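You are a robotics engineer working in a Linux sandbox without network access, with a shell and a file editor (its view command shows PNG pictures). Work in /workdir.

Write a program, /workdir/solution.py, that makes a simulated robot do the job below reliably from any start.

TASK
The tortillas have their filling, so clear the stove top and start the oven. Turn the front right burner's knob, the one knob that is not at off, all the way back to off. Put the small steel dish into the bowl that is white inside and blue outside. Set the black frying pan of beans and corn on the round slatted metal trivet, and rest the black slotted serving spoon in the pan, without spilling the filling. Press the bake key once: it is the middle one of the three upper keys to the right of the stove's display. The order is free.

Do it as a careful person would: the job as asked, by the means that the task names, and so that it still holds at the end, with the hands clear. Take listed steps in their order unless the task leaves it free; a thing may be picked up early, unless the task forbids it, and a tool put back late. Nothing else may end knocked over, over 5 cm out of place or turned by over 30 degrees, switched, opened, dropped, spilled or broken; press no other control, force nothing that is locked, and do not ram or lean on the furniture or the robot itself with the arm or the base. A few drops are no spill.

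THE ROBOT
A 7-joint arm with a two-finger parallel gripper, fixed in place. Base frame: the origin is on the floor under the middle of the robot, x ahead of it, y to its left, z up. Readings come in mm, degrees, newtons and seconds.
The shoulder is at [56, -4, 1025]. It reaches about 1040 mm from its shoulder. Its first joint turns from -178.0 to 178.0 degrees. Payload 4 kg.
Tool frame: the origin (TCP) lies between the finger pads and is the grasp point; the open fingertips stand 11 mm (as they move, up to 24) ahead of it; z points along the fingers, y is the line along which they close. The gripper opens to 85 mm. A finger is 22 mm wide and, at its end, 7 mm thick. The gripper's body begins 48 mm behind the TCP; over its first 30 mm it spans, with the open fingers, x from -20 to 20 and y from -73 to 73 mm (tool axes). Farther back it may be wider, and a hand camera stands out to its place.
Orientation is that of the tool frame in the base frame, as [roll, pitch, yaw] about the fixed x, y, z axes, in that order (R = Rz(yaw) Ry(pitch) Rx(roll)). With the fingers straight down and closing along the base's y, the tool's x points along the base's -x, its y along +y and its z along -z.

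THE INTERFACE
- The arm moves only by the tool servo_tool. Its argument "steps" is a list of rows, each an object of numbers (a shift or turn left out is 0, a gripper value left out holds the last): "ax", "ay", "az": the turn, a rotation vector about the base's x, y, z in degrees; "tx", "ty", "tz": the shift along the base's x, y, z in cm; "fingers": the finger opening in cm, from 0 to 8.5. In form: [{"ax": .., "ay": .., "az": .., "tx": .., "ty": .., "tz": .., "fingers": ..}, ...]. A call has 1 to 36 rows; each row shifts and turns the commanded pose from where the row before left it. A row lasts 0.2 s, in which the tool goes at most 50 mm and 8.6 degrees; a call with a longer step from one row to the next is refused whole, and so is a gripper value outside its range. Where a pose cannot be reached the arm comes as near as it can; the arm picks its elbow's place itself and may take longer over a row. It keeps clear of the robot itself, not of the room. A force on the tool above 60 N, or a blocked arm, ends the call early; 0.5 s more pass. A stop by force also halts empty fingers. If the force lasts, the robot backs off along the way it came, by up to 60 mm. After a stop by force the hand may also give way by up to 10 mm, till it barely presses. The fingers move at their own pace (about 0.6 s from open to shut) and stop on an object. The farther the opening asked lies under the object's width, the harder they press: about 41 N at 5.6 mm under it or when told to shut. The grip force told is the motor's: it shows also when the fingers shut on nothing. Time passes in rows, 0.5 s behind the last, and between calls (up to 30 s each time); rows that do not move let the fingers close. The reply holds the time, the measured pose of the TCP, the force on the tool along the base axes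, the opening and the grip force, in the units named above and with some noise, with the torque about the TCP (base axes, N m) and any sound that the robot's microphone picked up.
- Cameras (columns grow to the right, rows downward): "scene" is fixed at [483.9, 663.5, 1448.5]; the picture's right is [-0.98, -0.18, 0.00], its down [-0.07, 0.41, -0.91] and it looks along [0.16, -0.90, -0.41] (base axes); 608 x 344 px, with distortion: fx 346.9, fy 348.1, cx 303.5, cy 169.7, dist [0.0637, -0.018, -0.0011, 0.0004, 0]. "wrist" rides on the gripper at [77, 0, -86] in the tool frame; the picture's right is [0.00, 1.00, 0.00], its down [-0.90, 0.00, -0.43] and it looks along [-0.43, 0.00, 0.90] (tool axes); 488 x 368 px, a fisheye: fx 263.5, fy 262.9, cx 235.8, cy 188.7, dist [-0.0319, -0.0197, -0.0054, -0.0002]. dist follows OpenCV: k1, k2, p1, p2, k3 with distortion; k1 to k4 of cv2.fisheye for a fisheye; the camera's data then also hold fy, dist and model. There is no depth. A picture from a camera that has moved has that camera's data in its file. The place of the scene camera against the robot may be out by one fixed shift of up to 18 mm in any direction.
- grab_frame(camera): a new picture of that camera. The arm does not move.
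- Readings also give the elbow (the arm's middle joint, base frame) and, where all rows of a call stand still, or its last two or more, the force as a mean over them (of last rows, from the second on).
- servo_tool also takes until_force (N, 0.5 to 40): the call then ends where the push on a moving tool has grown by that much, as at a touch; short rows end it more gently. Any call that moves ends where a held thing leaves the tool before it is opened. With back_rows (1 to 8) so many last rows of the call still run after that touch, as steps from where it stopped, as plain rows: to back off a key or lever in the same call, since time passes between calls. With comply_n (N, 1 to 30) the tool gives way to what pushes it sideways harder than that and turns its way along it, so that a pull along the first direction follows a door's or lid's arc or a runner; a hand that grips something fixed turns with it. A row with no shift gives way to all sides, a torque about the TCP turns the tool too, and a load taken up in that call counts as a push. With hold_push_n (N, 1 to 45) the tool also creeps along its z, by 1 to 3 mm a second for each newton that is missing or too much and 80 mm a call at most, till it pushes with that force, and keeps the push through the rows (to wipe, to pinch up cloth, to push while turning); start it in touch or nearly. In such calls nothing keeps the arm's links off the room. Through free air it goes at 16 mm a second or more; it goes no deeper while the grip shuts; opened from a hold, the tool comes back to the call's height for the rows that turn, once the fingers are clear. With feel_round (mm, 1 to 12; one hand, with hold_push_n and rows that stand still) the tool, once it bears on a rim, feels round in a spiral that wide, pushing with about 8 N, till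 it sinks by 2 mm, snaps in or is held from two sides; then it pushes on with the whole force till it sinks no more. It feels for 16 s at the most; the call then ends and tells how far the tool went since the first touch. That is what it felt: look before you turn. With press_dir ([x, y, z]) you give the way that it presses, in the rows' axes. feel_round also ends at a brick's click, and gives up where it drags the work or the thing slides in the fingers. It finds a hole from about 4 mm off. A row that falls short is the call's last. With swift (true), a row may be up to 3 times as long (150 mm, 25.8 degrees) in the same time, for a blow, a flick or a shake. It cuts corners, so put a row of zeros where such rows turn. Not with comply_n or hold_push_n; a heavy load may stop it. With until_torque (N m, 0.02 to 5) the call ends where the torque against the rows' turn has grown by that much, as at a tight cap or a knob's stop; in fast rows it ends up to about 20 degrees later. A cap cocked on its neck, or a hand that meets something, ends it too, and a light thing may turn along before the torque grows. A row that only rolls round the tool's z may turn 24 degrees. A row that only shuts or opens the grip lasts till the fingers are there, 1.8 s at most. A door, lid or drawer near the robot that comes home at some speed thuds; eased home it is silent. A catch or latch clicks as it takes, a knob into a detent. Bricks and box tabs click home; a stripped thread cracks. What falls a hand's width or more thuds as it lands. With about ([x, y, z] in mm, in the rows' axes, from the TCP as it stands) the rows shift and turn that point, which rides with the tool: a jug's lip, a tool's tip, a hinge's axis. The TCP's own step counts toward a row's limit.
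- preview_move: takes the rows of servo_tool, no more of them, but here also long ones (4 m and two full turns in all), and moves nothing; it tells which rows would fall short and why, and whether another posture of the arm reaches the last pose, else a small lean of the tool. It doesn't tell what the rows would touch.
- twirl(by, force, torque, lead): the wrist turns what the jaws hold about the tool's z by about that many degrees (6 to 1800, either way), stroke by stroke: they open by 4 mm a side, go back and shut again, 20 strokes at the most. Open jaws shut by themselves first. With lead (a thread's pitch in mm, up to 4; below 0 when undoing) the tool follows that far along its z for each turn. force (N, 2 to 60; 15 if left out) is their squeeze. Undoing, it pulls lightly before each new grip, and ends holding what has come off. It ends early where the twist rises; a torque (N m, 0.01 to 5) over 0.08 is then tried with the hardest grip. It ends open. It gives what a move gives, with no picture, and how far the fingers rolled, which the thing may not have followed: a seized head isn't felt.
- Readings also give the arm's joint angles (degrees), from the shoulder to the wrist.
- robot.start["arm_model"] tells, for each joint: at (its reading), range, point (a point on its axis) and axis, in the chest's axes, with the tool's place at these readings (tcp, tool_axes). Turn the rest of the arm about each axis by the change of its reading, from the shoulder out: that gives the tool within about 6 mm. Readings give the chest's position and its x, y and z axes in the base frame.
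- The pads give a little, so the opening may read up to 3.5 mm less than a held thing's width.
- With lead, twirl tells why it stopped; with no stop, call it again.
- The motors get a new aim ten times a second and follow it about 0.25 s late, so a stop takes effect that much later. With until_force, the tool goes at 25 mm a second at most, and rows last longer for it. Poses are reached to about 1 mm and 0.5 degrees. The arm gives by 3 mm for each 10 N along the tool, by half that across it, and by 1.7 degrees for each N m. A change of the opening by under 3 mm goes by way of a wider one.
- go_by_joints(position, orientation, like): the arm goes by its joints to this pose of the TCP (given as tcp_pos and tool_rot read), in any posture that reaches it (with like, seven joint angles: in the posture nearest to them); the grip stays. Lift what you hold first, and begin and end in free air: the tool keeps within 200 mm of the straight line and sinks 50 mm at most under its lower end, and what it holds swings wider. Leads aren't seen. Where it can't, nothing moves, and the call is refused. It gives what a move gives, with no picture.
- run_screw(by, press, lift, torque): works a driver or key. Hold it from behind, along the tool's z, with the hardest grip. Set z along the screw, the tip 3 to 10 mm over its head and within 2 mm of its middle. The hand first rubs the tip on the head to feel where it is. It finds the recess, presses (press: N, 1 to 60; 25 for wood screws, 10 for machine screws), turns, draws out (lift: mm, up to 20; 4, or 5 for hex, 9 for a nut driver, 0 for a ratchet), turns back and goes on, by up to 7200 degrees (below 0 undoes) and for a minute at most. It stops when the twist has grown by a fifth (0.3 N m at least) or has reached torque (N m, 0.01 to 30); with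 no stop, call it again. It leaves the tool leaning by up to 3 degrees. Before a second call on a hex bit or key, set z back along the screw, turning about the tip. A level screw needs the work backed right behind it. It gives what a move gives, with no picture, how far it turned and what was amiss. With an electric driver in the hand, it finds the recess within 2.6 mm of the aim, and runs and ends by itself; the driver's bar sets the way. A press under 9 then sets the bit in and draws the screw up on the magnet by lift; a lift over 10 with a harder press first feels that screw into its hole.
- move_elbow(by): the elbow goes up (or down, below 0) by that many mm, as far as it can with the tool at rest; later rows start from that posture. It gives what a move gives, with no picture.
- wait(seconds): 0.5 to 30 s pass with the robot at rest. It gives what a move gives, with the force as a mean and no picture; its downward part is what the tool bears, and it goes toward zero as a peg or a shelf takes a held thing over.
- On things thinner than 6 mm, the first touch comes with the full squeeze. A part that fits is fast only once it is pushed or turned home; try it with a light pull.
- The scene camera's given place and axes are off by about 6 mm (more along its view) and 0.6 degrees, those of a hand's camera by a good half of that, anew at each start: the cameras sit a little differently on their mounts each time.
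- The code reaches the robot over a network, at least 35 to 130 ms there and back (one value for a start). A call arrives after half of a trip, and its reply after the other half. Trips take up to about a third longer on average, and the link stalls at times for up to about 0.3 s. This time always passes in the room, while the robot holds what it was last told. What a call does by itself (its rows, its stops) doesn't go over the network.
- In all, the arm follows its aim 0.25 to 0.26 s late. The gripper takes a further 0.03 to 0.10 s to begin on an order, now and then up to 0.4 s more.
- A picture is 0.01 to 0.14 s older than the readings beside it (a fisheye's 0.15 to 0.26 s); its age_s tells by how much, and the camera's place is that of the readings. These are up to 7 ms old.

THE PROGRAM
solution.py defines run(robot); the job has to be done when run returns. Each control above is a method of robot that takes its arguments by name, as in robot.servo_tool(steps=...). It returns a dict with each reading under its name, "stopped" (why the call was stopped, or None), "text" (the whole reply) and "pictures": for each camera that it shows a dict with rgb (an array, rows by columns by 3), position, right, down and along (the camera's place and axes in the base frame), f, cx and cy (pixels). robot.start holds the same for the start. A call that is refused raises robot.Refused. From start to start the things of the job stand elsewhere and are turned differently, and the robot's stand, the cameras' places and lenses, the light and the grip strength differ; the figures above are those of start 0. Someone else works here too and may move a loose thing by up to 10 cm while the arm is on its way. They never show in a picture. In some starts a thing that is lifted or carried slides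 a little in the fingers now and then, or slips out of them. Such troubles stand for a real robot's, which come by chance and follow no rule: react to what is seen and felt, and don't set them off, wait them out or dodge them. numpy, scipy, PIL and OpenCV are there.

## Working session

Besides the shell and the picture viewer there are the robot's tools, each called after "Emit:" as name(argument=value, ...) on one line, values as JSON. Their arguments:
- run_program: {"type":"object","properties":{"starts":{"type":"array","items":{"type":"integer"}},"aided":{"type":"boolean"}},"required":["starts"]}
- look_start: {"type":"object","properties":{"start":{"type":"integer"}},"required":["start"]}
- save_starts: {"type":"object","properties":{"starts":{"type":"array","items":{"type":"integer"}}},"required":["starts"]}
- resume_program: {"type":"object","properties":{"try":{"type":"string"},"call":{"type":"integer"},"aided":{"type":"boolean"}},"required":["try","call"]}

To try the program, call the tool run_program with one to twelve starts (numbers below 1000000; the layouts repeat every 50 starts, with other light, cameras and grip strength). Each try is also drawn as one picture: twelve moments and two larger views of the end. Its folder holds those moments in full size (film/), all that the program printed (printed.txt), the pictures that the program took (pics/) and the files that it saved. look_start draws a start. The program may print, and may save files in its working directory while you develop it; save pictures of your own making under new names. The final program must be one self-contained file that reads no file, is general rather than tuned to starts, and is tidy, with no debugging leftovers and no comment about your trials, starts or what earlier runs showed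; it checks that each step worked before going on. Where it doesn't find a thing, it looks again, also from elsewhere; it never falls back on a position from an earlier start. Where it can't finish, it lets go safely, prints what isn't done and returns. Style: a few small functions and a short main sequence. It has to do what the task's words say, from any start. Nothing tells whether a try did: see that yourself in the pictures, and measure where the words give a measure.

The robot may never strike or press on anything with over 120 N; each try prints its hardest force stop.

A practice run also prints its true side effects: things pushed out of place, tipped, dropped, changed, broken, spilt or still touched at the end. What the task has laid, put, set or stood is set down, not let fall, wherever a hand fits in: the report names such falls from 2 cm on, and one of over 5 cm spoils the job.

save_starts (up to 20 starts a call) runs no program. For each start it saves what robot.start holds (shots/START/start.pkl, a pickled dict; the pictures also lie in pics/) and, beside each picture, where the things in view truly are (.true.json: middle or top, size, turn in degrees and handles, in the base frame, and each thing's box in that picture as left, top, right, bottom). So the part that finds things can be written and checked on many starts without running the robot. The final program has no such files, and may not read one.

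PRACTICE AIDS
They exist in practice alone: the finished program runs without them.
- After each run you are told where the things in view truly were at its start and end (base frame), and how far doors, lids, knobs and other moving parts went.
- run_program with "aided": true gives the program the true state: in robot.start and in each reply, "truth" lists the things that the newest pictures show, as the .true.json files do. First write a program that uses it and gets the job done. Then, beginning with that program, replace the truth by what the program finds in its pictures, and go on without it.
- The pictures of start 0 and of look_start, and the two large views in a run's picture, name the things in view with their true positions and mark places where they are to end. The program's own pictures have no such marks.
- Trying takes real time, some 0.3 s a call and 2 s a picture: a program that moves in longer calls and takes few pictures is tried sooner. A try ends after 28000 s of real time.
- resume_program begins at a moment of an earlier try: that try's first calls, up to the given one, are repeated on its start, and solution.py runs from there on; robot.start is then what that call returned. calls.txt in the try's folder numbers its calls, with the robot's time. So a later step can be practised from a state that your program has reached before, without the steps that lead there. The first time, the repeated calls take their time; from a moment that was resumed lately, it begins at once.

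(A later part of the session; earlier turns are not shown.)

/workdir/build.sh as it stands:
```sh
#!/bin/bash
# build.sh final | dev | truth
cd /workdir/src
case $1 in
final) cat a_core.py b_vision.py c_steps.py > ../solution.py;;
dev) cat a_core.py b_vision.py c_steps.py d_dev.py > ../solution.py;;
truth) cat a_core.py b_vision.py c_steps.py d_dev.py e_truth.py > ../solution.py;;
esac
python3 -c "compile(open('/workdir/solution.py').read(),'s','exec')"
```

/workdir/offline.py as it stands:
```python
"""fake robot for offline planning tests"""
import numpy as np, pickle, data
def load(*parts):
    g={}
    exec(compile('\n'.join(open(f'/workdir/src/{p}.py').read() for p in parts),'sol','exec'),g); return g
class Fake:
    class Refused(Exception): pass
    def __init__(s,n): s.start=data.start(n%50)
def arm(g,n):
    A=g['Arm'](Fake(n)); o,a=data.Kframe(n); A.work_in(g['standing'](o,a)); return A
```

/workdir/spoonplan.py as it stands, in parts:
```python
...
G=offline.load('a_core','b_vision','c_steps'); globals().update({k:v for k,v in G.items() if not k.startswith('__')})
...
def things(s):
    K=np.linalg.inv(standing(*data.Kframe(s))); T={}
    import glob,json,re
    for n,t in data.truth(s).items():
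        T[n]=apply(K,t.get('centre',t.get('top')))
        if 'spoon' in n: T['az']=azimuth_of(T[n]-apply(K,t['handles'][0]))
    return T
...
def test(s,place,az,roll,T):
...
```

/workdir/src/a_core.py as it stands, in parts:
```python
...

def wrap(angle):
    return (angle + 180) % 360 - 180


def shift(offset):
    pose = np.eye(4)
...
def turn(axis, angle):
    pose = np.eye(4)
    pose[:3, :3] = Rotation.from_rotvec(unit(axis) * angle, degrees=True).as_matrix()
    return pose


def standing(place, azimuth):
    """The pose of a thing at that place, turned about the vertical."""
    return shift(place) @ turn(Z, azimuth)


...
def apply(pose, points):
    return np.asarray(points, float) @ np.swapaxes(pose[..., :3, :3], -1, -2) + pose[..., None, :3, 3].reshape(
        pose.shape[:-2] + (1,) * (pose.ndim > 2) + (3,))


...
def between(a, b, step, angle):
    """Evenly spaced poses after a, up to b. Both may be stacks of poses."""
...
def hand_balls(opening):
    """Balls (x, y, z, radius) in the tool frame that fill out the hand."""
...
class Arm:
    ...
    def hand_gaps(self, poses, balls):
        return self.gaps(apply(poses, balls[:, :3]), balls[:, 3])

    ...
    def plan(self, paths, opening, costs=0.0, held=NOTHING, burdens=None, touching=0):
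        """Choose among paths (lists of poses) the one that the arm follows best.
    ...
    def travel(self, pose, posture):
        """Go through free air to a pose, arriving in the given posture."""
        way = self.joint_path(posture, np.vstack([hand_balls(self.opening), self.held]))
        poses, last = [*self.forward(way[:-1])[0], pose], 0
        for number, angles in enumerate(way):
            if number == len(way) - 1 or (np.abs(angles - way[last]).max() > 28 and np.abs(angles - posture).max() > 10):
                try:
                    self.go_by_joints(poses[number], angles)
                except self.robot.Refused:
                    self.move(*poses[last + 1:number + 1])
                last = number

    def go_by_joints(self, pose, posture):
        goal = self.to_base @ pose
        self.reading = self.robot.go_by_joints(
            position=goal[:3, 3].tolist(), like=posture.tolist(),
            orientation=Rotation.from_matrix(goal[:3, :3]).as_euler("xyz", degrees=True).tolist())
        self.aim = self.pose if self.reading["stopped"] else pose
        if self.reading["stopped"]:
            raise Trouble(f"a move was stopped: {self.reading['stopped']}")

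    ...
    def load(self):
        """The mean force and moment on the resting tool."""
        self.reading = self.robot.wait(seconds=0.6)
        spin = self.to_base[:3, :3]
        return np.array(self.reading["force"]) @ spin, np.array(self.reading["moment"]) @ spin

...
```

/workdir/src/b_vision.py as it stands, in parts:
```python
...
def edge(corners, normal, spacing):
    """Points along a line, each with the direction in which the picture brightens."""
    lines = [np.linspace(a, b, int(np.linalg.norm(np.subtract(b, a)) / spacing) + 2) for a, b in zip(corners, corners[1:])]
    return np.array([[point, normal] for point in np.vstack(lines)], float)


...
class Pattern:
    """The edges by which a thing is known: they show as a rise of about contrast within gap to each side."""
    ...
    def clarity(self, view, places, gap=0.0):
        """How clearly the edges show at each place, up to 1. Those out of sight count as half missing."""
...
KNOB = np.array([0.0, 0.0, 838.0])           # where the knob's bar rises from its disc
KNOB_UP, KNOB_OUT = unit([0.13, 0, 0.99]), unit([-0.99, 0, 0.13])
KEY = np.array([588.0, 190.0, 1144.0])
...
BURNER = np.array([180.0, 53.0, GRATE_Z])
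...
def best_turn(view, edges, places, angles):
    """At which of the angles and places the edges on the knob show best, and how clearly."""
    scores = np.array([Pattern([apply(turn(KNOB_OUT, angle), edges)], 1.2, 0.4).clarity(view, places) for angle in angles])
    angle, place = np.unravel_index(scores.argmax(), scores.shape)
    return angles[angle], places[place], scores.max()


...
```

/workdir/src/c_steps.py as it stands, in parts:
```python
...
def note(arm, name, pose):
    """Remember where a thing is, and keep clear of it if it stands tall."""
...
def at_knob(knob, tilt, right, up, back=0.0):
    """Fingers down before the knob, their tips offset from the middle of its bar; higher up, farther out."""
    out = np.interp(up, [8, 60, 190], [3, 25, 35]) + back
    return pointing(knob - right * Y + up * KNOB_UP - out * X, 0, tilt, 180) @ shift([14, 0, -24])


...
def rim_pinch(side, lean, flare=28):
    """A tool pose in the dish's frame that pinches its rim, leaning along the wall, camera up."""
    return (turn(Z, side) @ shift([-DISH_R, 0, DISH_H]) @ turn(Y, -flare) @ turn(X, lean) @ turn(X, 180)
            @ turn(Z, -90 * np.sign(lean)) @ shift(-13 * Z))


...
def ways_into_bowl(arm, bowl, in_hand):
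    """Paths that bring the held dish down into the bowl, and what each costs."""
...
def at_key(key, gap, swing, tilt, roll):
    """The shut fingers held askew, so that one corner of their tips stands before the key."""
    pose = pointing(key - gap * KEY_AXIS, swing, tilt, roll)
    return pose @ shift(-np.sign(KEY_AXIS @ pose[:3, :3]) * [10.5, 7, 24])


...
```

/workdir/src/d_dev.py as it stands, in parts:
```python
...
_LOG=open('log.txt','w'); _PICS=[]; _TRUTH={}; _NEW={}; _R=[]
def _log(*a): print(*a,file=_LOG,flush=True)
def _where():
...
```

```bash
cd /workdir; cat > allplan.py <<'E'
"""offline feasibility of knob, key, bowl, spoon and carry plans on the shown layouts"""
from spoonplan import *
import sys
for s in range(int(sys.argv[1]),40,2):
    T=things(s); row=[]
    def fresh():
        A=offline.arm(G,s); note(A,'pan',standing(BURNER,-95.5)); return A
    def t(f):
        try: row.append(str(f()))
        except Trouble: row.append('NO:'+f.__name__)
    def knob():
        A=fresh(); tilts=np.array([4,8,12,16,20]); paths=[[at_knob(KNOB,tl,0,up) for up in (190,60,8,-14)] for tl in tilts]
        n,q=A.plan(paths,50,2*tilts); return tilts[n],int(min(A.hand_gaps(p,hand_balls(50)).min() for p in paths[n]))
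    def key():
        A=fresh(); o=list(itertools.product((18,-18,26,-26),(60,68),(0,180))); paths=[[at_key(KEY,g,*sl) for g in (110,12,-15)] for sl in o]
        return o[A.plan(paths,0,np.array([abs(a)+b+c/10 for a,b,c in o]),touching=1)[0]]
    def bowl():
        A=fresh(); ih=G['pick_dish'](A,standing([*T['small steel dish'][:2],912],0)) if 'small steel dish' in T else np.linalg.inv(rim_pinch(30,-42))
        b=T.get('leftover bowl',T.get('cereal bowl'))
        if b is None: return '-'
        note(A,'bowl',standing([*b[:2],915],0)); P,C=ways_into_bowl(A,A.seen['bowl'],ih); n,_=A.plan(P,10,C); return int(C[n]-C.min())
    def spoon(): return test(s,T['black slotted spoon'],T['az'],0,T) if 'az' in T else '-'
    for f in (knob,key,bowl,spoon): t(f)
    print(s,*row,flush=True)
E
(OMP_NUM_THREADS=1 timeout 570 python3 allplan.py 0 > /tmp/d0.txt 2>&1 &  OMP_NUM_THREADS=1 timeout 570 python3 allplan.py 1 > /tmp/d1.txt 2>&1; wait); cat /tmp/d0.txt /tmp/d1.txt | sed 's/np.int64//' | sort -n
```

```text
0 ((4), 1) (-18, 60, 0) - (40, 0, 0, -10, 14) side 45 4s
1 ((4), 1) (18, 60, 0) 35 (50, 0, 0, -10, 14) side 45 4s
2 ((4), 1) (18, 60, 0) 28 (10, 8, 180, -10, 14) side 45 4s
3 ((8), 1) (18, 60, 0) - (40, 0, 180, -10, 14) side 45 4s
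4 ((8), 1) (18, 60, 0) - (40, 0, 180, -10, 14) side 45 6s
5 ((4), 1) (-18, 60, 0) 27 (40, 0, 0, -10, 14) side 45 5s
6 ((8), 1) (18, 60, 0) - (50, 8, 0, -10, 14) side 45 4s
7 ((8), 1) (18, 60, 0) 66 (20, 8, 0, -10, 14) side 45 5s
8 ((4), 1) (18, 60, 0) 32 (10, 8, 180, -10, 14) side 45 5s
9 ((4), 1) (18, 60, 0) 28 (40, 0, 0, -10, 14) side 45 5s
10 ((4), 1) (18, 60, 0) 28 (40, 0, 180, -10, 14) side 45 5s
11 ((8), 1) (-18, 60, 0) 27 (40, 0, 0, -10, 14) side 45 5s
12 ((4), 1) (18, 60, 0) 25 (40, 0, 180, -10, 14) side 45 5s
13 ((4), 1) (-18, 60, 0) - (0, 24, 0, -10, 14) side 45 5s
14 ((4), 1) (-18, 60, 0) 38 (40, 0, 0, -10, 14) side 45 5s
15 ((4), 1) (18, 60, 0) 34 (-50, 0, 0, -10, 14) side -15 5s
16 ((4), 1) (18, 60, 0) - (20, 8, 180, -10, 14) side 45 4s
17 ((4), 1) (18, 60, 0) 33 (40, 0, 180, -10, 14) side 45 6s
18 ((4), 1) (-18, 60, 0) 34 (40, 0, 0, -10, 14) side 30 5s
19 ((4), 1) (18, 60, 0) 33 (40, 0, 180, -10, 14) side 45 5s
20 ((4), 1) (-18, 60, 0) 33 (40, 0, 0, -10, 14) side 45 6s
21 ((8), 1) (18, 60, 0) 38 (20, 8, 180, -10, 14) side 45 6s
22 ((4), 1) (18, 60, 0) - (10, 8, 0, -10, 14) side 45 5s
23 ((8), 1) (18, 60, 0) - (0, 8, 180, -10, 14) side 45 7s
24 ((8), 1) (18, 60, 0) - (40, 0, 180, -10, 14) side 45 5s
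25 ((8), 1) (18, 68, 0) - (40, 16, 0, -10, 14) side 45 8s
26 ((8), 1) (18, 60, 0) 27 (40, 0, 0, -10, 14) side 45 5s
27 ((4), 1) (-18, 60, 0) - (40, 0, 0, -10, 14) side 45 6s
28 ((4), 1) (-18, 60, 0) 36 (40, 0, 0, -10, 14) side 45 6s
29 ((4), 1) (-18, 60, 0) - (40, 0, 0, -10, 14) side 45 4s
30 ((4), 1) (18, 60, 0) 27 (0, 8, 0, -10, 14) side 45 6s
31 ((8), 1) (18, 60, 0) - (40, 0, 0, -10, 14) side 45 4s
32 ((4), 1) (18, 60, 0) - (20, 8, 180, -10, 14) side 45 5s
33 ((4), 1) (-18, 60, 0) 28 (40, 0, 0, -10, 14) side 45 6s
34 ((4), 1) (-18, 60, 0) 38 (40, 0, 0, -10, 14) side 45 5s
35 ((4), 1) (18, 60, 0) - (20, 8, 180, -10, 14) side 45 6s
36 ((8), 1) (-18, 60, 0) 28 (40, 0, 0, -10, 14) side 45 6s
37 ((4), 1) (-18, 60, 0) 25 (40, 0, 0, -10, 14) side 45 5s
38 ((8), 1) (18, 60, 0) - (20, 8, 180, -10, 14) side 45 5s
39 ((8), 1) (18, 60, 0) - (20, 8, 180, -10, 14) side 45 6s
```

```bash
cd /workdir; cat > t.py <<'E'
from spoonplan import *
A=offline.arm(G,0); note(A,'pan',standing(BURNER,-95.5)); b=hand_balls(50); B=A.boxes; T=A.things
for tl in (4,8,12,16,20):
    path=[at_knob(KNOB,tl,0,up) for up in (190,60,8,-14)]
    P=np.array([path[0]]+[p for a,c in zip(path,path[1:]) for p in between(a,c,10,5)])
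    A.boxes=B[:0]; A.things=T; g=A.hand_gaps(P,b); A.boxes=B; A.things={}; f=A.hand_gaps(P,b)
    print(tl,'pan',g.min().round(),b[g.min(0).argmin()],'new ball',g[:,-1].min().round(),'furn',f.min().round(),b[f.min(0).argmin()],'new',f[:,-1].min().round())
E
python3 t.py
```

```text
4 pan 17.0 [   0.    0. -118.   40.] new ball 24.0 furn 2.0 [  0.  46. -29.  12.] new 4.0
8 pan 27.0 [   0.    0. -118.   40.] new ball 31.0 furn 2.0 [  0.  46. -29.  12.] new 9.0
12 pan 35.0 [  0.   6. -92.  42.] new ball 38.0 furn 3.0 [  0.  46. -29.  12.] new 15.0
16 pan 42.0 [-7. 29. 17.  4.] new ball 45.0 furn 4.0 [  0.  46. -29.  12.] new 21.0
20 pan 43.0 [-7. 29. 17.  4.] new ball 52.0 furn 6.0 [  0.  46. -29.  12.] new 27.0
```

```bash
cd /workdir; grep -H "TROUBLE.*\(left the tool\|are empty\)" runs/0[23]*/log.txt | grep -v "^runs/030\|^runs/031" | sed -E 's/runs\///; s/\/log.txt:## TROUBLE//; s/a move was stopped: //; s/; the commanded pose is now the measured one//; s/:[0-9]+//g' | cut -c1-150; ls -d runs/02[3-9]* runs/03[24]* | wc -l
```

```text
025_start104 the fingers are empty call 91 check_grip<pick<pick_dish<dish_into_bowl
025_start22 stopped in row 1: the held thing left the tool call 74 move<pinch_knob<turn_knob_off
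026_start111 stopped in row 3: the held thing left the tool call 88 move<pick<pick_dish<dish_into_bowl
026_start111 the fingers are empty call 153 check_grip<pick<pick_spoon<spoon_into_pan
026_start111 the held thing left the tool call 154 go_by_joints<travel<begin<face<find<spoon_is_in_pan<spoon_into_pan
026_start111 the fingers are empty call 172 check_grip<pick<pick_spoon<spoon_into_pan
026_start111 the fingers are empty call 187 check_grip<pick<pick_spoon<spoon_into_pan
026_start217 stopped in row 2: the held thing left the tool call 127 move<pick<pick_spoon<spoon_into_pan
027_start305 the fingers are empty call 96 check_grip<pick<pick_dish<dish_into_bowl
027_start305 the held thing left the tool call 97 go_by_joints<travel<begin<face<find<dish_is_in_bowl<dish_into_bowl
028_start111 the held thing left the tool call 85 go_by_joints<travel<begin<face
028_start111 stopped in row 7: the held thing left the tool call 239 move<pick<pick_spoon
028_start217 stopped in row 7: the held thing left the tool call 131 move<pick<pick_spoon
028_start217 stopped in row 7: the held thing left the tool call 147 move<pick<pick_dish
028_start305 stopped in row 7: the held thing left the tool call 188 move<pick<pick_spoon
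028_start305 stopped in row 7: the held thing left the tool call 204 move<pick<pick_dish
028_start312 stopped in row 7: the held thing left the tool call 133 move<pick<pick_spoon
028_start312 stopped in row 7: the held thing left the tool call 149 move<pick<pick_dish
028_start312 stopped in row 7: the held thing left the tool call 241 move<pick<pick_dish
028_start314 stopped in row 7: the held thing left the tool call 55 move<pick<pick_dish
028_start314 the fingers are empty call 97 check_grip<pick<pick_dish
028_start314 the held thing left the tool call 99 go_by_joints<travel<begin<face<find
028_start314 stopped in row 7: the held thing left the tool call 146 move<pick<pick_spoon
028_start315 the fingers are empty call 241 check_grip<pick<pick_spoon
028_start315 the held thing left the tool call 243 go_by_joints<travel<begin<face<find
028_start316 the fingers are empty call 183 check_grip<pick<pick_spoon
028_start316 the held thing left the tool call 185 go_by_joints<travel<begin<face<find
032_start413 stopped in row 4: the held thing left the tool call 120 move<pick<pick_spoon<spoon_into_pan
032_start413 stopped in row 8: the held thing left the tool call 137 move<pick<pick_spoon<spoon_into_pan
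032_start413 stopped in row 8: the held thing left the tool call 176 move<pick<pick_spoon<spoon_into_pan
032_start413 the fingers are empty call 197 check_grip<pick<pick_spoon<spoon_into_pan
032_start413 the held thing left the tool call 198 go_by_joints<travel<begin<face<find<spoon_is_in_pan<spoon_into_pan
032_start436 stopped in row 8: the held thing left the tool call 123 move<pick<pick_spoon<spoon_into_pan
034_start508 stopped in row 8: the held thing left the tool call 95 move<pick<pick_dish<dish_into_bowl
58
```

```bash
cd /workdir; ./build.sh final; python3 - <<'E'
import ast,re,collections
s=open('solution.py').read(); t=ast.parse(s)
uses=collections.Counter([n.id for n in ast.walk(t) if isinstance(n,ast.Name) and isinstance(n.ctx,ast.Load)]+[n.attr for n in ast.walk(t) if isinstance(n,ast.Attribute) and isinstance(n.ctx,ast.Load)])
defs=[n.name for n in ast.walk(t) if isinstance(n,(ast.FunctionDef,ast.ClassDef))]+[n.id for b in t.body if isinstance(b,ast.Assign) for n in ast.walk(b) if isinstance(n,ast.Name) and isinstance(n.ctx,ast.Store)]+[n.attr for n in ast.walk(t) if isinstance(n,ast.Attribute) and isinstance(n.ctx,ast.Store)]
print('unused',[d for d in defs if not uses[d]])
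for f in ast.walk(t):
    if isinstance(f,ast.FunctionDef):
        loads={n.id for n in ast.walk(f) if isinstance(n,ast.Name) and isinstance(n.ctx,ast.Load)}
        st={n.id for n in ast.walk(f) if isinstance(n,ast.Name) and isinstance(n.ctx,ast.Store)}|{a.arg for a in f.args.args}
        u=st-loads-{'_','self'}
        if u: print(f.name,'unused locals',u)
        if f.end_lineno-f.lineno>24: print('long',f.name,f.end_lineno-f.lineno)
print(len(s.splitlines()),'lines; longest',max(map(len,s.splitlines())))
print([l for l in s.splitlines() if re.search(r'open\(|pickle|truth|debug|print|trial|start \d',l)])
E
awk 'length>120 {print FILENAME": "FNR": "length}' solution.py; cp solution.py solution_final_v1.py
```

```text
unused ['wrap', 'run', '__init__', '__init__', '__init__', 'light']
long plan 25
1337 lines; longest 123
['            print(f"{step.__name__}: {trouble}")', '    print("Not done: " + ", ".join(step.__name__ for step in left) if left else "All done.")']
solution.py: 358: 121
solution.py: 478: 123
solution.py: 721: 123
```

```bash
cd /workdir; python3 - <<'E'
def sub(f,a,b,n=1):
    s=open(f).read(); assert s.count(a)==n,(f,a,s.count(a)); open(f,'w').write(s.replace(a,b))
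A,B,C,D='src/a_core.py','src/b_vision.py','src/c_steps.py','src/d_dev.py'
sub(A,'''def wrap(angle):
    return (angle + 180) % 360 - 180


''','')
sub(D,"def _log(*a):","def wrap(a): return (a+180)%360-180\ndef _log(*a):")
sub(A,'''            if number == len(way) - 1 or (np.abs(angles - way[last]).max() > 28 and np.abs(angles - posture).max() > 10):
''','''            behind, ahead = np.abs(angles - way[last]).max(), np.abs(angles - posture).max()
            if number == len(way) - 1 or (behind > 28 and ahead > 10):
''')
sub(B,'''    lines = [np.linspace(a, b, int(np.linalg.norm(np.subtract(b, a)) / spacing) + 2) for a, b in zip(corners, corners[1:])]
''','''    lines = [np.linspace(a, b, int(np.linalg.norm(np.subtract(b, a)) / spacing) + 2)
             for a, b in zip(corners, corners[1:])]
''')
sub(B,'''    scores = np.array([Pattern([apply(turn(KNOB_OUT, angle), edges)], 1.2, 0.4).clarity(view, places) for angle in angles])
''','''    scores = np.array([Pattern([apply(turn(KNOB_OUT, angle), edges)], 1.2, 0.4).clarity(view, places)
                       for angle in angles])
''')
E
./build.sh final; awk 'length>120 {print FNR": "length}' solution.py; sed -n 425,440p solution.py; sed -n 742,752p solution.py; cp solution.py solution_final_v1.py
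```

```text
        for points in surfaces(np.vstack([finger_balls(self.opening), self.held])):
            view.hide(apply(self.pose, points))
        return view

    def view(self, camera, frame=np.eye(4)):
        return View(self.robot.grab_frame(camera=camera)["pictures"][camera], np.linalg.inv(self.to_base @ frame))


# ---------------------------------------------------------------- seeing

class View:
    """A picture with its camera, placed in the working frame."""

    def __init__(self, data, frame):
        self.data = data
        self.position = apply(frame, data["position"])
def shows_spoon(view, spoon):
    """Whether the end of the spoon's handle is about where that pose has it."""
    steps = [6, 6, 0, 3]
    places = grid([*apply(spoon, SPOON[1, 0] * X), azimuth_of(spoon[:3, 0])], [48, 48, 0, 18], steps)
    return SPOON_TAIL.fit(view, places, steps)[1] > 0.6


# ---------------------------------------------------------------- looking for things

# For each thing: how it is spotted, from how far and at what slant, and the places to look over.
SEARCHES = {
```

Emit:
run_program(starts=[608,603,607,615,621,630])

```text
start 608: the program ran to its end; ended at 474 s after 238 calls; force stops 0; side effects: none; picture: runs/035_start608/film.png
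truly, at the start (base frame, mm): front right burner knob middle [371.0, 95.0, 838.0], turned to 90.0 degrees (shut 0.0, open 180.0); small steel dish middle [724.0, 348.0, 924.0], turned 136.0 degrees; leftover bowl top [465.0, -710.0, 923.0], turned 52.0 degrees; frying pan middle [551.0, 50.0, 999.0], turned -90.0 degrees; trivet middle [447.0, -383.0, 924.0], turned 4.0 degrees; black slotted spoon middle [630.0, -315.0, 930.0], turned -90.0 degrees; bake key middle [960.0, 285.0, 1144.0], slid to -0.0 (shut 0.0, open 2.0); back right burner knob middle [371.0, 174.0, 838.0], turned to 0.0 degrees (shut 0.0, open 180.0)
truly, at the end (base frame, mm): front right burner knob middle [371.0, 95.0, 838.0], turned to 0.2 degrees (shut 0.0, open 180.0); small steel dish middle [465.0, -713.0, 935.0], turned 106.0 degrees; leftover bowl top [464.0, -709.0, 923.0], turned 53.0 degrees; frying pan middle [396.0, -455.0, 986.0], turned -125.0 degrees; black slotted spoon middle [442.0, -291.0, 980.0], turned -85.0 degrees; bake key middle [960.0, 285.0, 1144.0], slid to -0.0 (shut 0.0, open 2.0); open bag of shredded cheese middle [736.0, -262.0, 1010.0], turned -92.0 degrees
truly, parts that move: front right burner knob turns from 0 (shut) to 180 (open) degrees: 90 at the start, 0.2 to 90 on the way, 0.2 at the end; bake key slides from 0 (shut) to 2 (open) mm: -0 at the start, -0 to 1.5 on the way, -0 at the end; back right burner knob turns from 0 (shut) to 180 (open) degrees: 0 at the start, 0 to 0 on the way, 0 at the end; top drawer slides from 0 (shut) to 475 (open) mm: 0 at the start, 0 to 0 on the way, 0 at the end; browning dial turns from 0 (shut) to 240 (open) degrees: 100 at the start, 100 to 100 on the way, 100 at the end; blender power key slides from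 0 (shut) to 2 (open) mm: -0 at the start, -0 to -0 on the way, -0 at the end; blender pulse key slides from 0 (shut) to 2 (open) mm: -0 at the start, -0 to -0 on the way, -0 at the end; second drawer slides from 0 (shut) to 475 (open) mm: 0 at the start, 0 to 0 on the way, 0 at the end
All done.

start 603: the program ran to its end; ended at 401 s after 215 calls; force stops 0; side effects: none; picture: runs/035_start603/film.png
truly, at the start (base frame, mm): front right burner knob middle [336.0, 188.0, 838.0], turned to 90.0 degrees (shut 0.0, open 180.0); small steel dish middle [345.0, 570.0, 924.0], turned -60.0 degrees; frying pan middle [495.0, 284.0, 999.0], turned -45.0 degrees; trivet middle [643.0, -50.0, 924.0], turned 82.0 degrees; black slotted spoon middle [810.0, 82.0, 930.0], turned -45.0 degrees; bake key middle [618.0, 740.0, 1144.0], slid to -0.0 (shut 0.0, open 2.0)
truly, at the end (base frame, mm): front right burner knob middle [336.0, 188.0, 838.0], turned to 0.0 degrees (shut 0.0, open 180.0); small steel dish middle [937.0, -262.0, 935.0], turned -92.0 degrees; leftover bowl top [942.0, -264.0, 923.0], turned 22.0 degrees; frying pan middle [673.0, -131.0, 986.0], turned -70.0 degrees; black slotted spoon middle [568.0, 1.0, 980.0], turned -30.0 degrees; bake key middle [618.0, 740.0, 1144.0], slid to -0.0 (shut 0.0, open 2.0); open bag of shredded cheese middle [847.0, 194.0, 1010.0], turned -47.0 degrees
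truly, parts that move: front right burner knob turns from 0 (shut) to 180 (open) degrees: 90 at the start, -0 to 90 on the way, 0 at the end; bake key slides from 0 (shut) to 2 (open) mm: -0 at the start, -0 to 1.5 on the way, -0 at the end; back right burner knob turns from 0 (shut) to 180 (open) degrees: 0 at the start, 0 to 0 on the way, 0 at the end; top drawer slides from 0 (shut) to 475 (open) mm: 0 at the start, 0 to 0 on the way, 0 at the end; browning dial turns from 0 (shut) to 240 (open) degrees: 100 at the start, 100 to 100 on the way, 100 at the end; toaster lever slides from 0 (shut) to 58 (open) mm: -0 at the start, -0 to -0 on the way, -0 at the end; blender power key slides from 0 (shut) to 2 (open) mm: -0 at the start, -0 to -0 on the way, -0 at the end; blender pulse key slides from 0 (shut) to 2 (open) mm: -0 at the start, -0 to -0 on the way, -0 at the end
All done.

start 607: the program ran to its end; ended at 397 s after 213 calls; force stops 0; side effects: none; picture: runs/035_start607/film.png
truly, at the start (base frame, mm): front right burner knob middle [337.0, 188.0, 838.0], turned to 90.0 degrees (shut 0.0, open 180.0); small steel dish middle [503.0, 716.0, 924.0], turned -70.0 degrees; leftover bowl top [943.0, -399.0, 923.0], turned -89.0 degrees; frying pan middle [496.0, 284.0, 999.0], turned -45.0 degrees; trivet middle [578.0, -11.0, 924.0], turned -175.0 degrees; black slotted spoon middle [810.0, 81.0, 930.0], turned -45.0 degrees; bake key middle [619.0, 739.0, 1144.0], slid to -0.0 (shut 0.0, open 2.0)
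truly, at the end (base frame, mm): front right burner knob middle [337.0, 188.0, 838.0], turned to 0.0 degrees (shut 0.0, open 180.0); small steel dish middle [948.0, -397.0, 935.0], turned 161.0 degrees; leftover bowl top [943.0, -399.0, 923.0], turned -90.0 degrees; frying pan middle [616.0, -91.0, 986.0], turned -64.0 degrees; black slotted spoon middle [498.0, 30.0, 980.0], turned -26.0 degrees; open bag of shredded cheese middle [847.0, 194.0, 1010.0], turned -47.0 degrees
truly, parts that move: front right burner knob turns from 0 (shut) to 180 (open) degrees: 90 at the start, 0 to 90 on the way, 0 at the end; bake key slides from 0 (shut) to 2 (open) mm: -0 at the start, -0 to 1.5 on the way, -0 at the end; back right burner knob turns from 0 (shut) to 180 (open) degrees: 0 at the start, 0 to 0 on the way, 0 at the end; top drawer slides from 0 (shut) to 475 (open) mm: 0 at the start, 0 to 0 on the way, 0 at the end; browning dial turns from 0 (shut) to 240 (open) degrees: 100 at the start, 100 to 100 on the way, 100 at the end; toaster lever slides from 0 (shut) to 58 (open) mm: -0 at the start, -0 to -0 on the way, -0 at the end; blender power key slides from 0 (shut) to 2 (open) mm: -0 at the start, -0 to -0 on the way, -0 at the end; blender pulse key slides from 0 (shut) to 2 (open) mm: -0 at the start, -0 to -0 on the way, -0 at the end
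All done.

start 615: the program ran to its end; ended at 451 s after 232 calls; force stops 0; side effects: none; picture: runs/035_start615/film.png
truly, at the start (base frame, mm): front right burner knob middle [271.0, -205.0, 838.0], turned to 90.0 degrees (shut 0.0, open 180.0); small steel dish middle [657.0, 61.0, 924.0], turned 89.0 degrees; leftover bowl top [316.0, -840.0, 923.0], turned -67.0 degrees; frying pan middle [451.0, -250.0, 999.0], turned -90.0 degrees; trivet middle [276.0, -506.0, 924.0], turned 145.0 degrees; black slotted spoon middle [532.0, -735.0, 930.0], turned 92.0 degrees
truly, at the end (base frame, mm): front right burner knob middle [271.0, -205.0, 838.0], turned to 0.2 degrees (shut 0.0, open 180.0); small steel dish middle [316.0, -845.0, 935.0], turned 43.0 degrees; leftover bowl top [316.0, -840.0, 923.0], turned -67.0 degrees; frying pan middle [233.0, -585.0, 986.0], turned -119.0 degrees; black slotted spoon middle [348.0, -442.0, 979.0], turned -140.0 degrees
truly, parts that move: front right burner knob turns from 0 (shut) to 180 (open) degrees: 90 at the start, 0.2 to 90 on the way, 0.2 at the end; bake key slides from 0 (shut) to 2 (open) mm: -0 at the start, -0 to 1.5 on the way, -0 at the end; back right burner knob turns from 0 (shut) to 180 (open) degrees: 0 at the start, 0 to 0 on the way, 0 at the end; top drawer slides from 0 (shut) to 475 (open) mm: 0 at the start, 0 to 0 on the way, 0 at the end; browning dial turns from 0 (shut) to 240 (open) degrees: 100 at the start, 100 to 100 on the way, 100 at the end; toaster lever slides from 0 (shut) to 58 (open) mm: -0 at the start, -0 to -0 on the way, -0 at the end; blender power key slides from 0 (shut) to 2 (open) mm: -0 at the start, -0 to -0 on the way, -0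 at the end; blender pulse key slides from 0 (shut) to 2 (open) mm: -0 at the start, -0 to -0 on the way, -0 at the end
All done.

start 621: the program ran to its end; ended at 445 s after 228 calls; force stops 0; side effects: steel dish was dropped, not set down; small steel dish was let fall 13 cm into its place; picture: runs/035_start621/film.png
truly, at the start (base frame, mm): front right burner knob middle [336.0, 188.0, 838.0], turned to 90.0 degrees (shut 0.0, open 180.0); small steel dish middle [490.0, 698.0, 924.0], turned -93.0 degrees; frying pan middle [495.0, 284.0, 999.0], turned -45.0 degrees; trivet middle [631.0, -73.0, 924.0], turned 78.0 degrees; black slotted spoon middle [810.0, 82.0, 930.0], turned -45.0 degrees; bake key middle [618.0, 740.0, 1144.0], slid to -0.0 (shut 0.0, open 2.0)
truly, at the end (base frame, mm): front right burner knob middle [336.0, 188.0, 838.0], turned to 0.2 degrees (shut 0.0, open 180.0); small steel dish middle [951.0, -365.0, 935.0], turned 131.0 degrees; leftover bowl top [948.0, -364.0, 923.0], turned -24.0 degrees; frying pan middle [669.0, -152.0, 986.0], turned -64.0 degrees; black slotted spoon middle [548.0, -29.0, 980.0], turned -24.0 degrees; bake key middle [618.0, 740.0, 1144.0], slid to -0.0 (shut 0.0, open 2.0); open bag of shredded cheese middle [847.0, 194.0, 1010.0], turned -47.0 degrees
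truly, parts that move: front right burner knob turns from 0 (shut) to 180 (open) degrees: 90 at the start, 0.2 to 90 on the way, 0.2 at the end; bake key slides from 0 (shut) to 2 (open) mm: -0 at the start, -0 to 1.5 on the way, -0 at the end; back right burner knob turns from 0 (shut) to 180 (open) degrees: 0 at the start, 0 to 0 on the way, 0 at the end; top drawer slides from 0 (shut) to 475 (open) mm: 0 at the start, 0 to 0 on the way, 0 at the end; browning dial turns from 0 (shut) to 240 (open) degrees: 100 at the start, 100 to 100 on the way, 100 at the end; blender power key slides from 0 (shut) to 2 (open) mm: -0 at the start, -0 to -0 on the way, -0 at the end; toaster lever slides from 0 (shut) to 58 (open) mm: -0 at the start, -0 to -0 on the way, -0 at the end; blender pulse key slides from 0 (shut) to 2 (open) mm: -0 at the start, -0 to -0 on the way, -0 at the end
dish_into_bowl: a move was stopped: the held thing left the tool; the commanded pose is now the measured one
spoon_into_pan: a move was stopped: stopped in row 8: the held thing left the tool; the commanded pose is now the measured one
All done.

start 630: the program ran to its end; ended at 508 s after 253 calls; force stops 0; side effects: none; picture: runs/035_start630/film.png
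truly, at the start (base frame, mm): front right burner knob middle [321.0, 145.0, 838.0], turned to 90.0 degrees (shut 0.0, open 180.0); small steel dish middle [699.0, 400.0, 924.0], turned -11.0 degrees; leftover bowl top [350.0, -701.0, 923.0], turned -148.0 degrees; frying pan middle [501.0, 100.0, 999.0], turned -90.0 degrees; trivet middle [341.0, -145.0, 924.0], turned -38.0 degrees; black slotted spoon middle [580.0, -265.0, 930.0], turned -90.0 degrees; bake key middle [910.0, 335.0, 1144.0], slid to -0.0 (shut 0.0, open 2.0)
truly, at the end (base frame, mm): front right burner knob middle [321.0, 145.0, 838.0], turned to 0.0 degrees (shut 0.0, open 180.0); small steel dish middle [348.0, -705.0, 935.0], turned -45.0 degrees; leftover bowl top [350.0, -701.0, 923.0], turned -148.0 degrees; frying pan middle [358.0, -232.0, 986.0], turned -80.0 degrees; black slotted spoon middle [276.0, -84.0, 980.0], turned -41.0 degrees; bake key middle [910.0, 335.0, 1144.0], slid to -0.0 (shut 0.0, open 2.0)
truly, parts that move: front right burner knob turns from 0 (shut) to 180 (open) degrees: 90 at the start, 0 to 90 on the way, 0 at the end; bake key slides from 0 (shut) to 2 (open) mm: -0 at the start, -0 to 1.5 on the way, -0 at the end; back right burner knob turns from 0 (shut) to 180 (open) degrees: 0 at the start, 0 to 0 on the way, 0 at the end; top drawer slides from 0 (shut) to 475 (open) mm: 0 at the start, 0 to 0 on the way, 0 at the end; browning dial turns from 0 (shut) to 240 (open) degrees: 100 at the start, 100 to 100 on the way, 100 at the end; blender power key slides from 0 (shut) to 2 (open) mm: -0 at the start, -0 to -0 on the way, -0 at the end; blender pulse key slides from 0 (shut) to 2 (open) mm: -0 at the start, -0 to -0 on the way, -0 at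 the end; second drawer slides from 0 (shut) to 475 (open) mm: 0 at the start, 0 to 0 on the way, 0 at the end
All done.
```

```bash
cd /workdir; ls runs/035_start621/film runs/035_start621/pics | tr '\n' ' '; sed -n 72,112p runs/035_start621/calls.txt | tr '\n' ';'
```

```text
runs/035_start621/film: 00_0s.png 01_28s.png 02_59s.png 03_89s.png 04_113s.png 05_143s.png 06_185s.png 07_243s.png 08_302s.png 09_355s.png 10_369s.png 11_445s.png  runs/035_start621/pics: 000_scene.json 000_scene.png 000_wrist.json 000_wrist.png 005_wrist.json 005_wrist.png 014_wrist.json 014_wrist.png 017_wrist.json 017_wrist.png 020_wrist.json 020_wrist.png 023_wrist.json 023_wrist.png 025_wrist.json 025_wrist.png 030_wrist.json 030_wrist.png 035_wrist.json 035_wrist.png 038_wrist.json 038_wrist.png 040_wrist.json 040_wrist.png 052_wrist.json 052_wrist.png 061_wrist.json 061_wrist.png 074_wrist.json 074_wrist.png 080_wrist.json 080_wrist.png 083_wrist.json 083_wrist.png 088_wrist.json 088_wrist.png 092_wrist.json 092_wrist.png 094_wrist.json 094_wrist.png 096_wrist.json 096_wrist.png 107_wrist.json 107_wrist.png 115_wrist.json 115_wrist.png 121_wrist.json 121_wrist.png 125_wrist.json 125_wrist.png 128_wrist.json 128_wrist.png 132_wrist.json 132_wrist.png 134_wrist.json 134_wrist.png 142_wrist.json 142_wrist.png 152_wrist.json 152_wrist.png 154_wrist.json 154_wrist.png 162_wrist.json 162_wrist.png 169_wrist.json 169_wrist.png 178_wrist.json 178_wrist.png 181_wrist.json 181_wrist.png 183_wrist.json 183_wrist.png 186_wrist.json 186_wrist.png 188_wrist.json 188_wrist.png 189_scene.json 189_scene.png 198_wrist.json 198_wrist.png 204_scene.json 204_scene.png 207_scene.json 207_scene.png 210_scene.json 210_scene.png 213_scene.json 213_scene.png 216_scene.json 216_scene.png 219_scene.json 219_scene.png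 222_scene.json 222_scene.png 236_wrist.json 236_wrist.png 242_wrist.json 242_wrist.png 252_wrist.json 252_wrist.png 255_wrist.json 255_wrist.png 259_wrist.json 259_wrist.png 262_wrist.json 262_wrist.png 265_wrist.json 265_wrist.png 72 131.7 s go_by_joints;73 131.7 s grab_frame;74 134.3 s go_by_joints;75 134.4 s grab_frame;76 135.7 s servo_tool;77 140.6 s go_by_joints;78 142.9 s go_by_joints;79 146.0 s go_by_joints;80 148.2 s go_by_joints;81 149.4 s servo_tool;82 152.4 s servo_tool;83 152.5 s grab_frame;84 154.8 s servo_tool;85 155.8 s servo_tool;86 158.0 s servo_tool;87 161.3 s go_by_joints;88 163.6 s go_by_joints;89 166.1 s go_by_joints;90 166.2 s grab_frame;91 173.8 s go_by_joints;92 176.0 s go_by_joints;93 179.2 s go_by_joints;94 180.9 s go_by_joints;95 181.0 s grab_frame;96 185.2 s go_by_joints;97 186.7 s go_by_joints;98 186.8 s grab_frame;99 190.9 s go_by_joints;100 193.4 s go_by_joints;101 193.5 s grab_frame;102 197.8 s go_by_joints;103 199.2 s go_by_joints;104 199.3 s grab_frame;105 204.5 s go_by_joints;106 204.8 s grab_frame;107 208.1 s servo_tool;108 215.5 s go_by_joints;109 218.1 s go_by_joints;110 221.0 s go_by_joints;111 222.1 s servo_tool;112 225.2 s servo_tool;
```

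View /workdir/runs/035_start621/film.png

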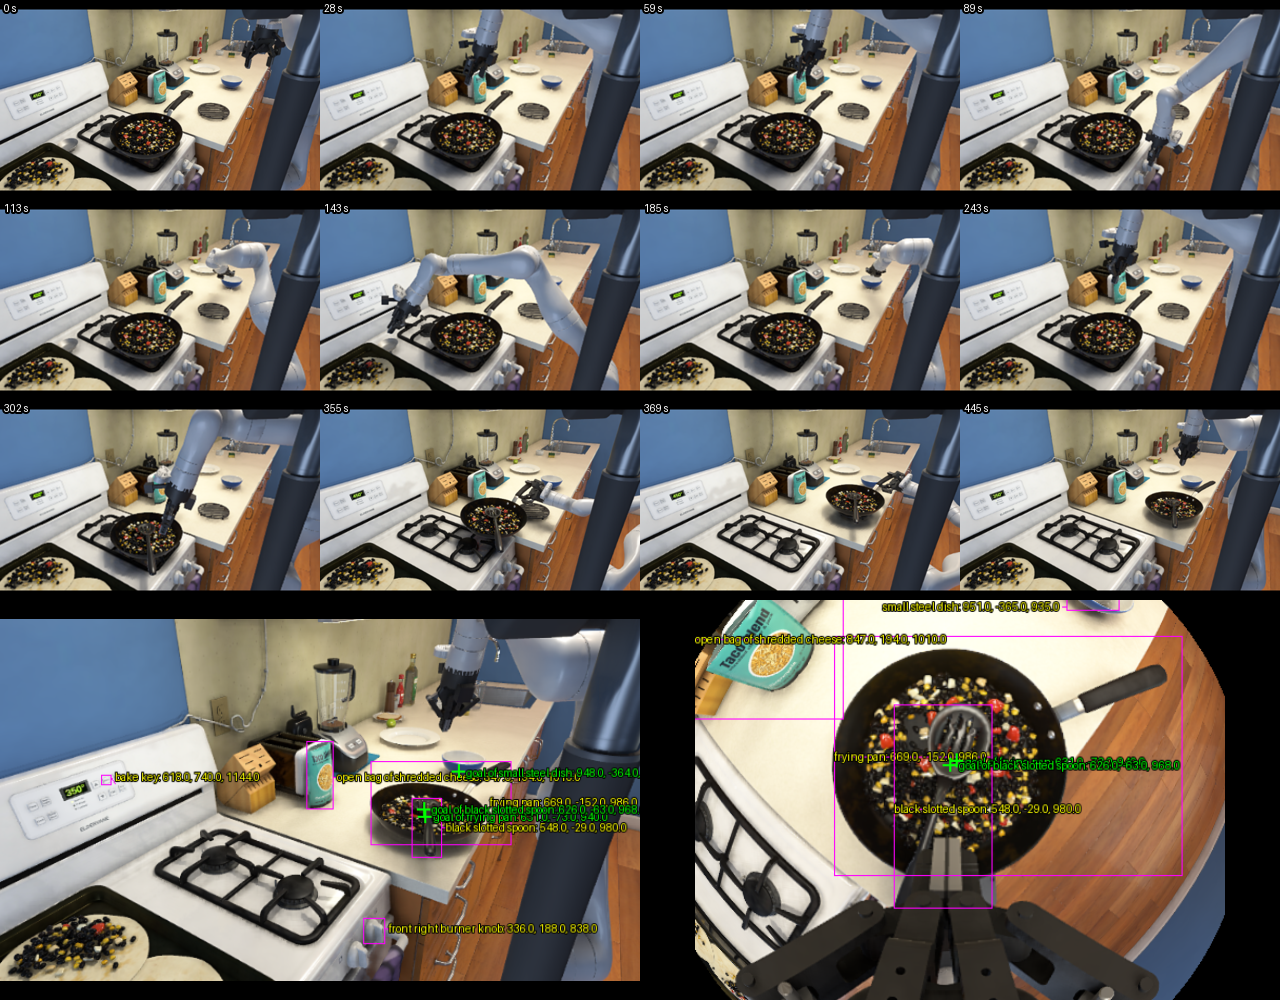

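```bash
cd /workdir; python3 -c "
import cv2,numpy as np
d='runs/035_start621/pics/'
cv2.imwrite('/tmp/a.png',np.hstack([cv2.imread(d+f'{n:03}_wrist.png') for n in (88,92,94)]))"; ./build.sh dev
```

```text
(no output)
```

View /tmp/a.png

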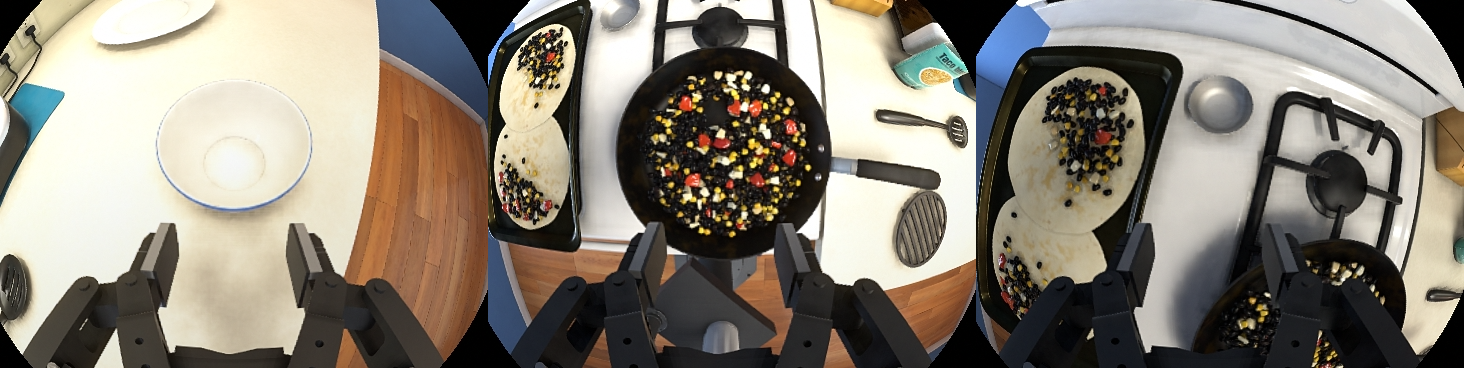

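```bash
cd /workdir; python3 -c "
import cv2,numpy as np,json
d='runs/035_start621/pics/'
cv2.imwrite('/tmp/a.png',np.hstack([cv2.imread(d+f'{n:03}_wrist.png') for n in (107,115,121)]))
for n in (107,115,121,125): print(n,json.load(open(d+f'{n:03}_wrist.json'))['position'])"
```

```text
107 [400.3, 617.5, 1071.4]
115 [768.4, -292.9, 1173.0]
121 [767.8, -292.2, 1174.0]
125 [817.8, -313.6, 1187.0]
```

View /tmp/a.png

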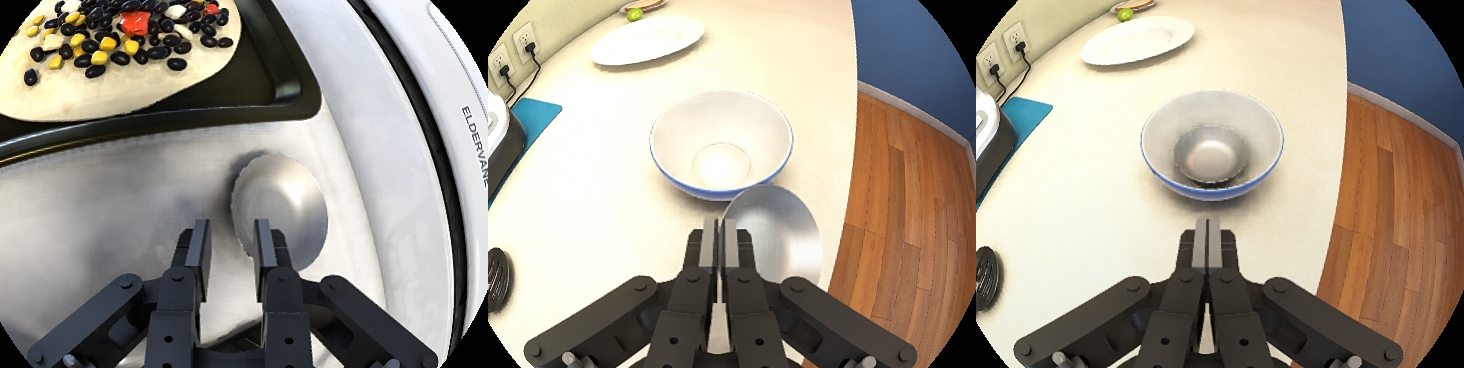

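```bash
cd /workdir; cat > solution.py <<'E'
def run(robot):
    s = robot.start
    print(s["text"][:700])
    r = robot.grab_frame(camera="wrist")
    print([(t["name"], t.get("centre"), t.get("tilt")) for t in r.get("truth") or [] if "dish" in t["name"]])
E
```

```text
(no output)
```

Emit:
resume_program(try="035_start621", call=93, aided=true)

```text
start 621: the program ran to its end; ended at 174 s after 1 calls; force stops 0; side effects: steel dish is still touched; picture: runs/036_start621/film.png
truly, at the start (base frame, mm): front right burner knob middle [336.0, 188.0, 838.0], turned to 90.0 degrees (shut 0.0, open 180.0); small steel dish middle [490.0, 698.0, 924.0], turned -93.0 degrees; frying pan middle [495.0, 284.0, 999.0], turned -45.0 degrees; trivet middle [631.0, -73.0, 924.0], turned 78.0 degrees; black slotted spoon middle [810.0, 82.0, 930.0], turned -45.0 degrees; bake key middle [618.0, 740.0, 1144.0], slid to -0.0 (shut 0.0, open 2.0)
truly, at the end (base frame, mm): front right burner knob middle [336.0, 188.0, 838.0], turned to 0.1 degrees (shut 0.0, open 180.0); small steel dish middle [891.0, -319.0, 1039.0], turned 142.0 degrees; frying pan middle [495.0, 284.0, 999.0], turned -45.0 degrees; trivet middle [631.0, -73.0, 924.0], turned 78.0 degrees; black slotted spoon middle [810.0, 82.0, 930.0], turned -45.0 degrees; bake key middle [618.0, 740.0, 1144.0], slid to -0.0 (shut 0.0, open 2.0); cereal bowl middle [948.0, -364.0, 949.0], turned -24.0 degrees; narrow cupboard drawer middle [1052.0, -348.0, 778.0], slid to 0.0 (shut 0.0, open 475.0); blender pulse key middle [1125.0, -20.0, 1011.0], slid to -0.0 (shut 0.0, open 2.0); blender power key middle [1083.0, 22.0, 1011.0], slid to -0.0 (shut 0.0, open 2.0); browning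 dial middle [966.0, 135.0, 964.0], turned to 100.0 degrees (shut 0.0, open 240.0); blender base middle [1150.0, 48.0, 997.0], turned -45.0 degrees
truly, parts that move: front right burner knob turns from 0 (shut) to 180 (open) degrees: 90 at the start, 0.1 to 90 on the way, 0.1 at the end; bake key slides from 0 (shut) to 2 (open) mm: -0 at the start, -0 to -0 on the way, -0 at the end; back right burner knob turns from 0 (shut) to 180 (open) degrees: 0 at the start, 0 to 0 on the way, 0 at the end; top drawer slides from 0 (shut) to 475 (open) mm: 0 at the start, 0 to 0 on the way, 0 at the end; browning dial turns from 0 (shut) to 240 (open) degrees: 100 at the start, 100 to 100 on the way, 100 at the end; blender power key slides from 0 (shut) to 2 (open) mm: -0 at the start, -0 to -0 on the way, -0 at the end; blender pulse key slides from 0 (shut) to 2 (open) mm: -0 at the start, -0 to -0 on the way, -0 at the end; narrow cupboard drawer slides from 0 (shut) to 475 (open) mm: 0 at the start, 0 to 0 on the way, 0 at the end
clock: 173.8
tcp_pos: [879.6, -284.2, 1083.5]
tool_rot: [179.7, -57.6, -15.1]
force: [-0.5, -0.5, -1.2]
moment: [0.02, 0.0, 0.03]
gripper_width: 3.0
grasp_force: 28.8
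joint angles: [-16.9, 45.6, 8.9, 57.5, -28.1, 21.5, 25.3]
elbow: [347.3, -91.6, 1318.2]
chest position: [-0.1, 0.1, 1024.9]
chest axes: [[1.0, 0.0, 0.0], [0.0, 1.0, 0.0], [0.0, 0.0, 1.0]]
[('small steel dish', [891.0, -319.0, 1039.0], 32)]
```

Emit:
resume_program(try="035_start621", call=94, aided=true)

```text
start 621: the program ran to its end; ended at 176 s after 1 calls; force stops 0; side effects: steel dish is still touched; picture: runs/037_start621/film.png
truly, at the start (base frame, mm): front right burner knob middle [336.0, 188.0, 838.0], turned to 90.0 degrees (shut 0.0, open 180.0); small steel dish middle [490.0, 698.0, 924.0], turned -93.0 degrees; frying pan middle [495.0, 284.0, 999.0], turned -45.0 degrees; trivet middle [631.0, -73.0, 924.0], turned 78.0 degrees; black slotted spoon middle [810.0, 82.0, 930.0], turned -45.0 degrees; bake key middle [618.0, 740.0, 1144.0], slid to -0.0 (shut 0.0, open 2.0)
truly, at the end (base frame, mm): front right burner knob middle [336.0, 188.0, 838.0], turned to 0.1 degrees (shut 0.0, open 180.0); small steel dish middle [805.0, -339.0, 1019.0], turned 136.0 degrees; leftover bowl top [948.0, -364.0, 923.0], turned -24.0 degrees; frying pan middle [495.0, 284.0, 999.0], turned -45.0 degrees; trivet middle [631.0, -73.0, 924.0], turned 78.0 degrees; black slotted spoon middle [810.0, 82.0, 930.0], turned -45.0 degrees; bake key middle [618.0, 740.0, 1144.0], slid to -0.0 (shut 0.0, open 2.0); cereal bowl middle [948.0, -364.0, 949.0], turned -24.0 degrees; narrow cupboard drawer middle [1052.0, -348.0, 778.0], slid to 0.0 (shut 0.0, open 475.0); top drawer middle [698.0, 6.0, 778.0], slid to 0.0 (shut 0.0, open 475.0); blender power key middle [1083.0, 22.0, 1011.0], slid to -0.0 (shut 0.0, open 2.0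); blender pulse key middle [1125.0, -20.0, 1011.0], slid to -0.0 (shut 0.0, open 2.0)
truly, parts that move: front right burner knob turns from 0 (shut) to 180 (open) degrees: 90 at the start, 0.1 to 90 on the way, 0.1 at the end; bake key slides from 0 (shut) to 2 (open) mm: -0 at the start, -0 to -0 on the way, -0 at the end; narrow cupboard drawer slides from 0 (shut) to 475 (open) mm: 0 at the start, 0 to 0 on the way, 0 at the end; blender pulse key slides from 0 (shut) to 2 (open) mm: -0 at the start, -0 to -0 on the way, -0 at the end; blender power key slides from 0 (shut) to 2 (open) mm: -0 at the start, -0 to -0 on the way, -0 at the end; top drawer slides from 0 (shut) to 475 (open) mm: 0 at the start, 0 to 0 on the way, 0 at the end
clock: 175.5
tcp_pos: [796.8, -304.1, 1064.1]
tool_rot: [-179.7, -57.7, -22.3]
force: [-0.6, -0.5, -1.3]
moment: [0.02, -0.01, 0.04]
gripper_width: 3.0
grasp_force: 28.8
joint angles: [-14.6, 36.8, 14.2, 78.9, -49.9, 10.5, 44.2]
elbow: [305.3, -67.6, 1360.2]
chest position: [-0.1, 0.1, 1024.9]
chest axes: [[1.0, 0.0, 0.0], [0.0, 1.0, 0.0], [0.0, 0.0, 1.0]]
[('small steel dish', [805.0, -339.0, 1019.0], 32)]
```

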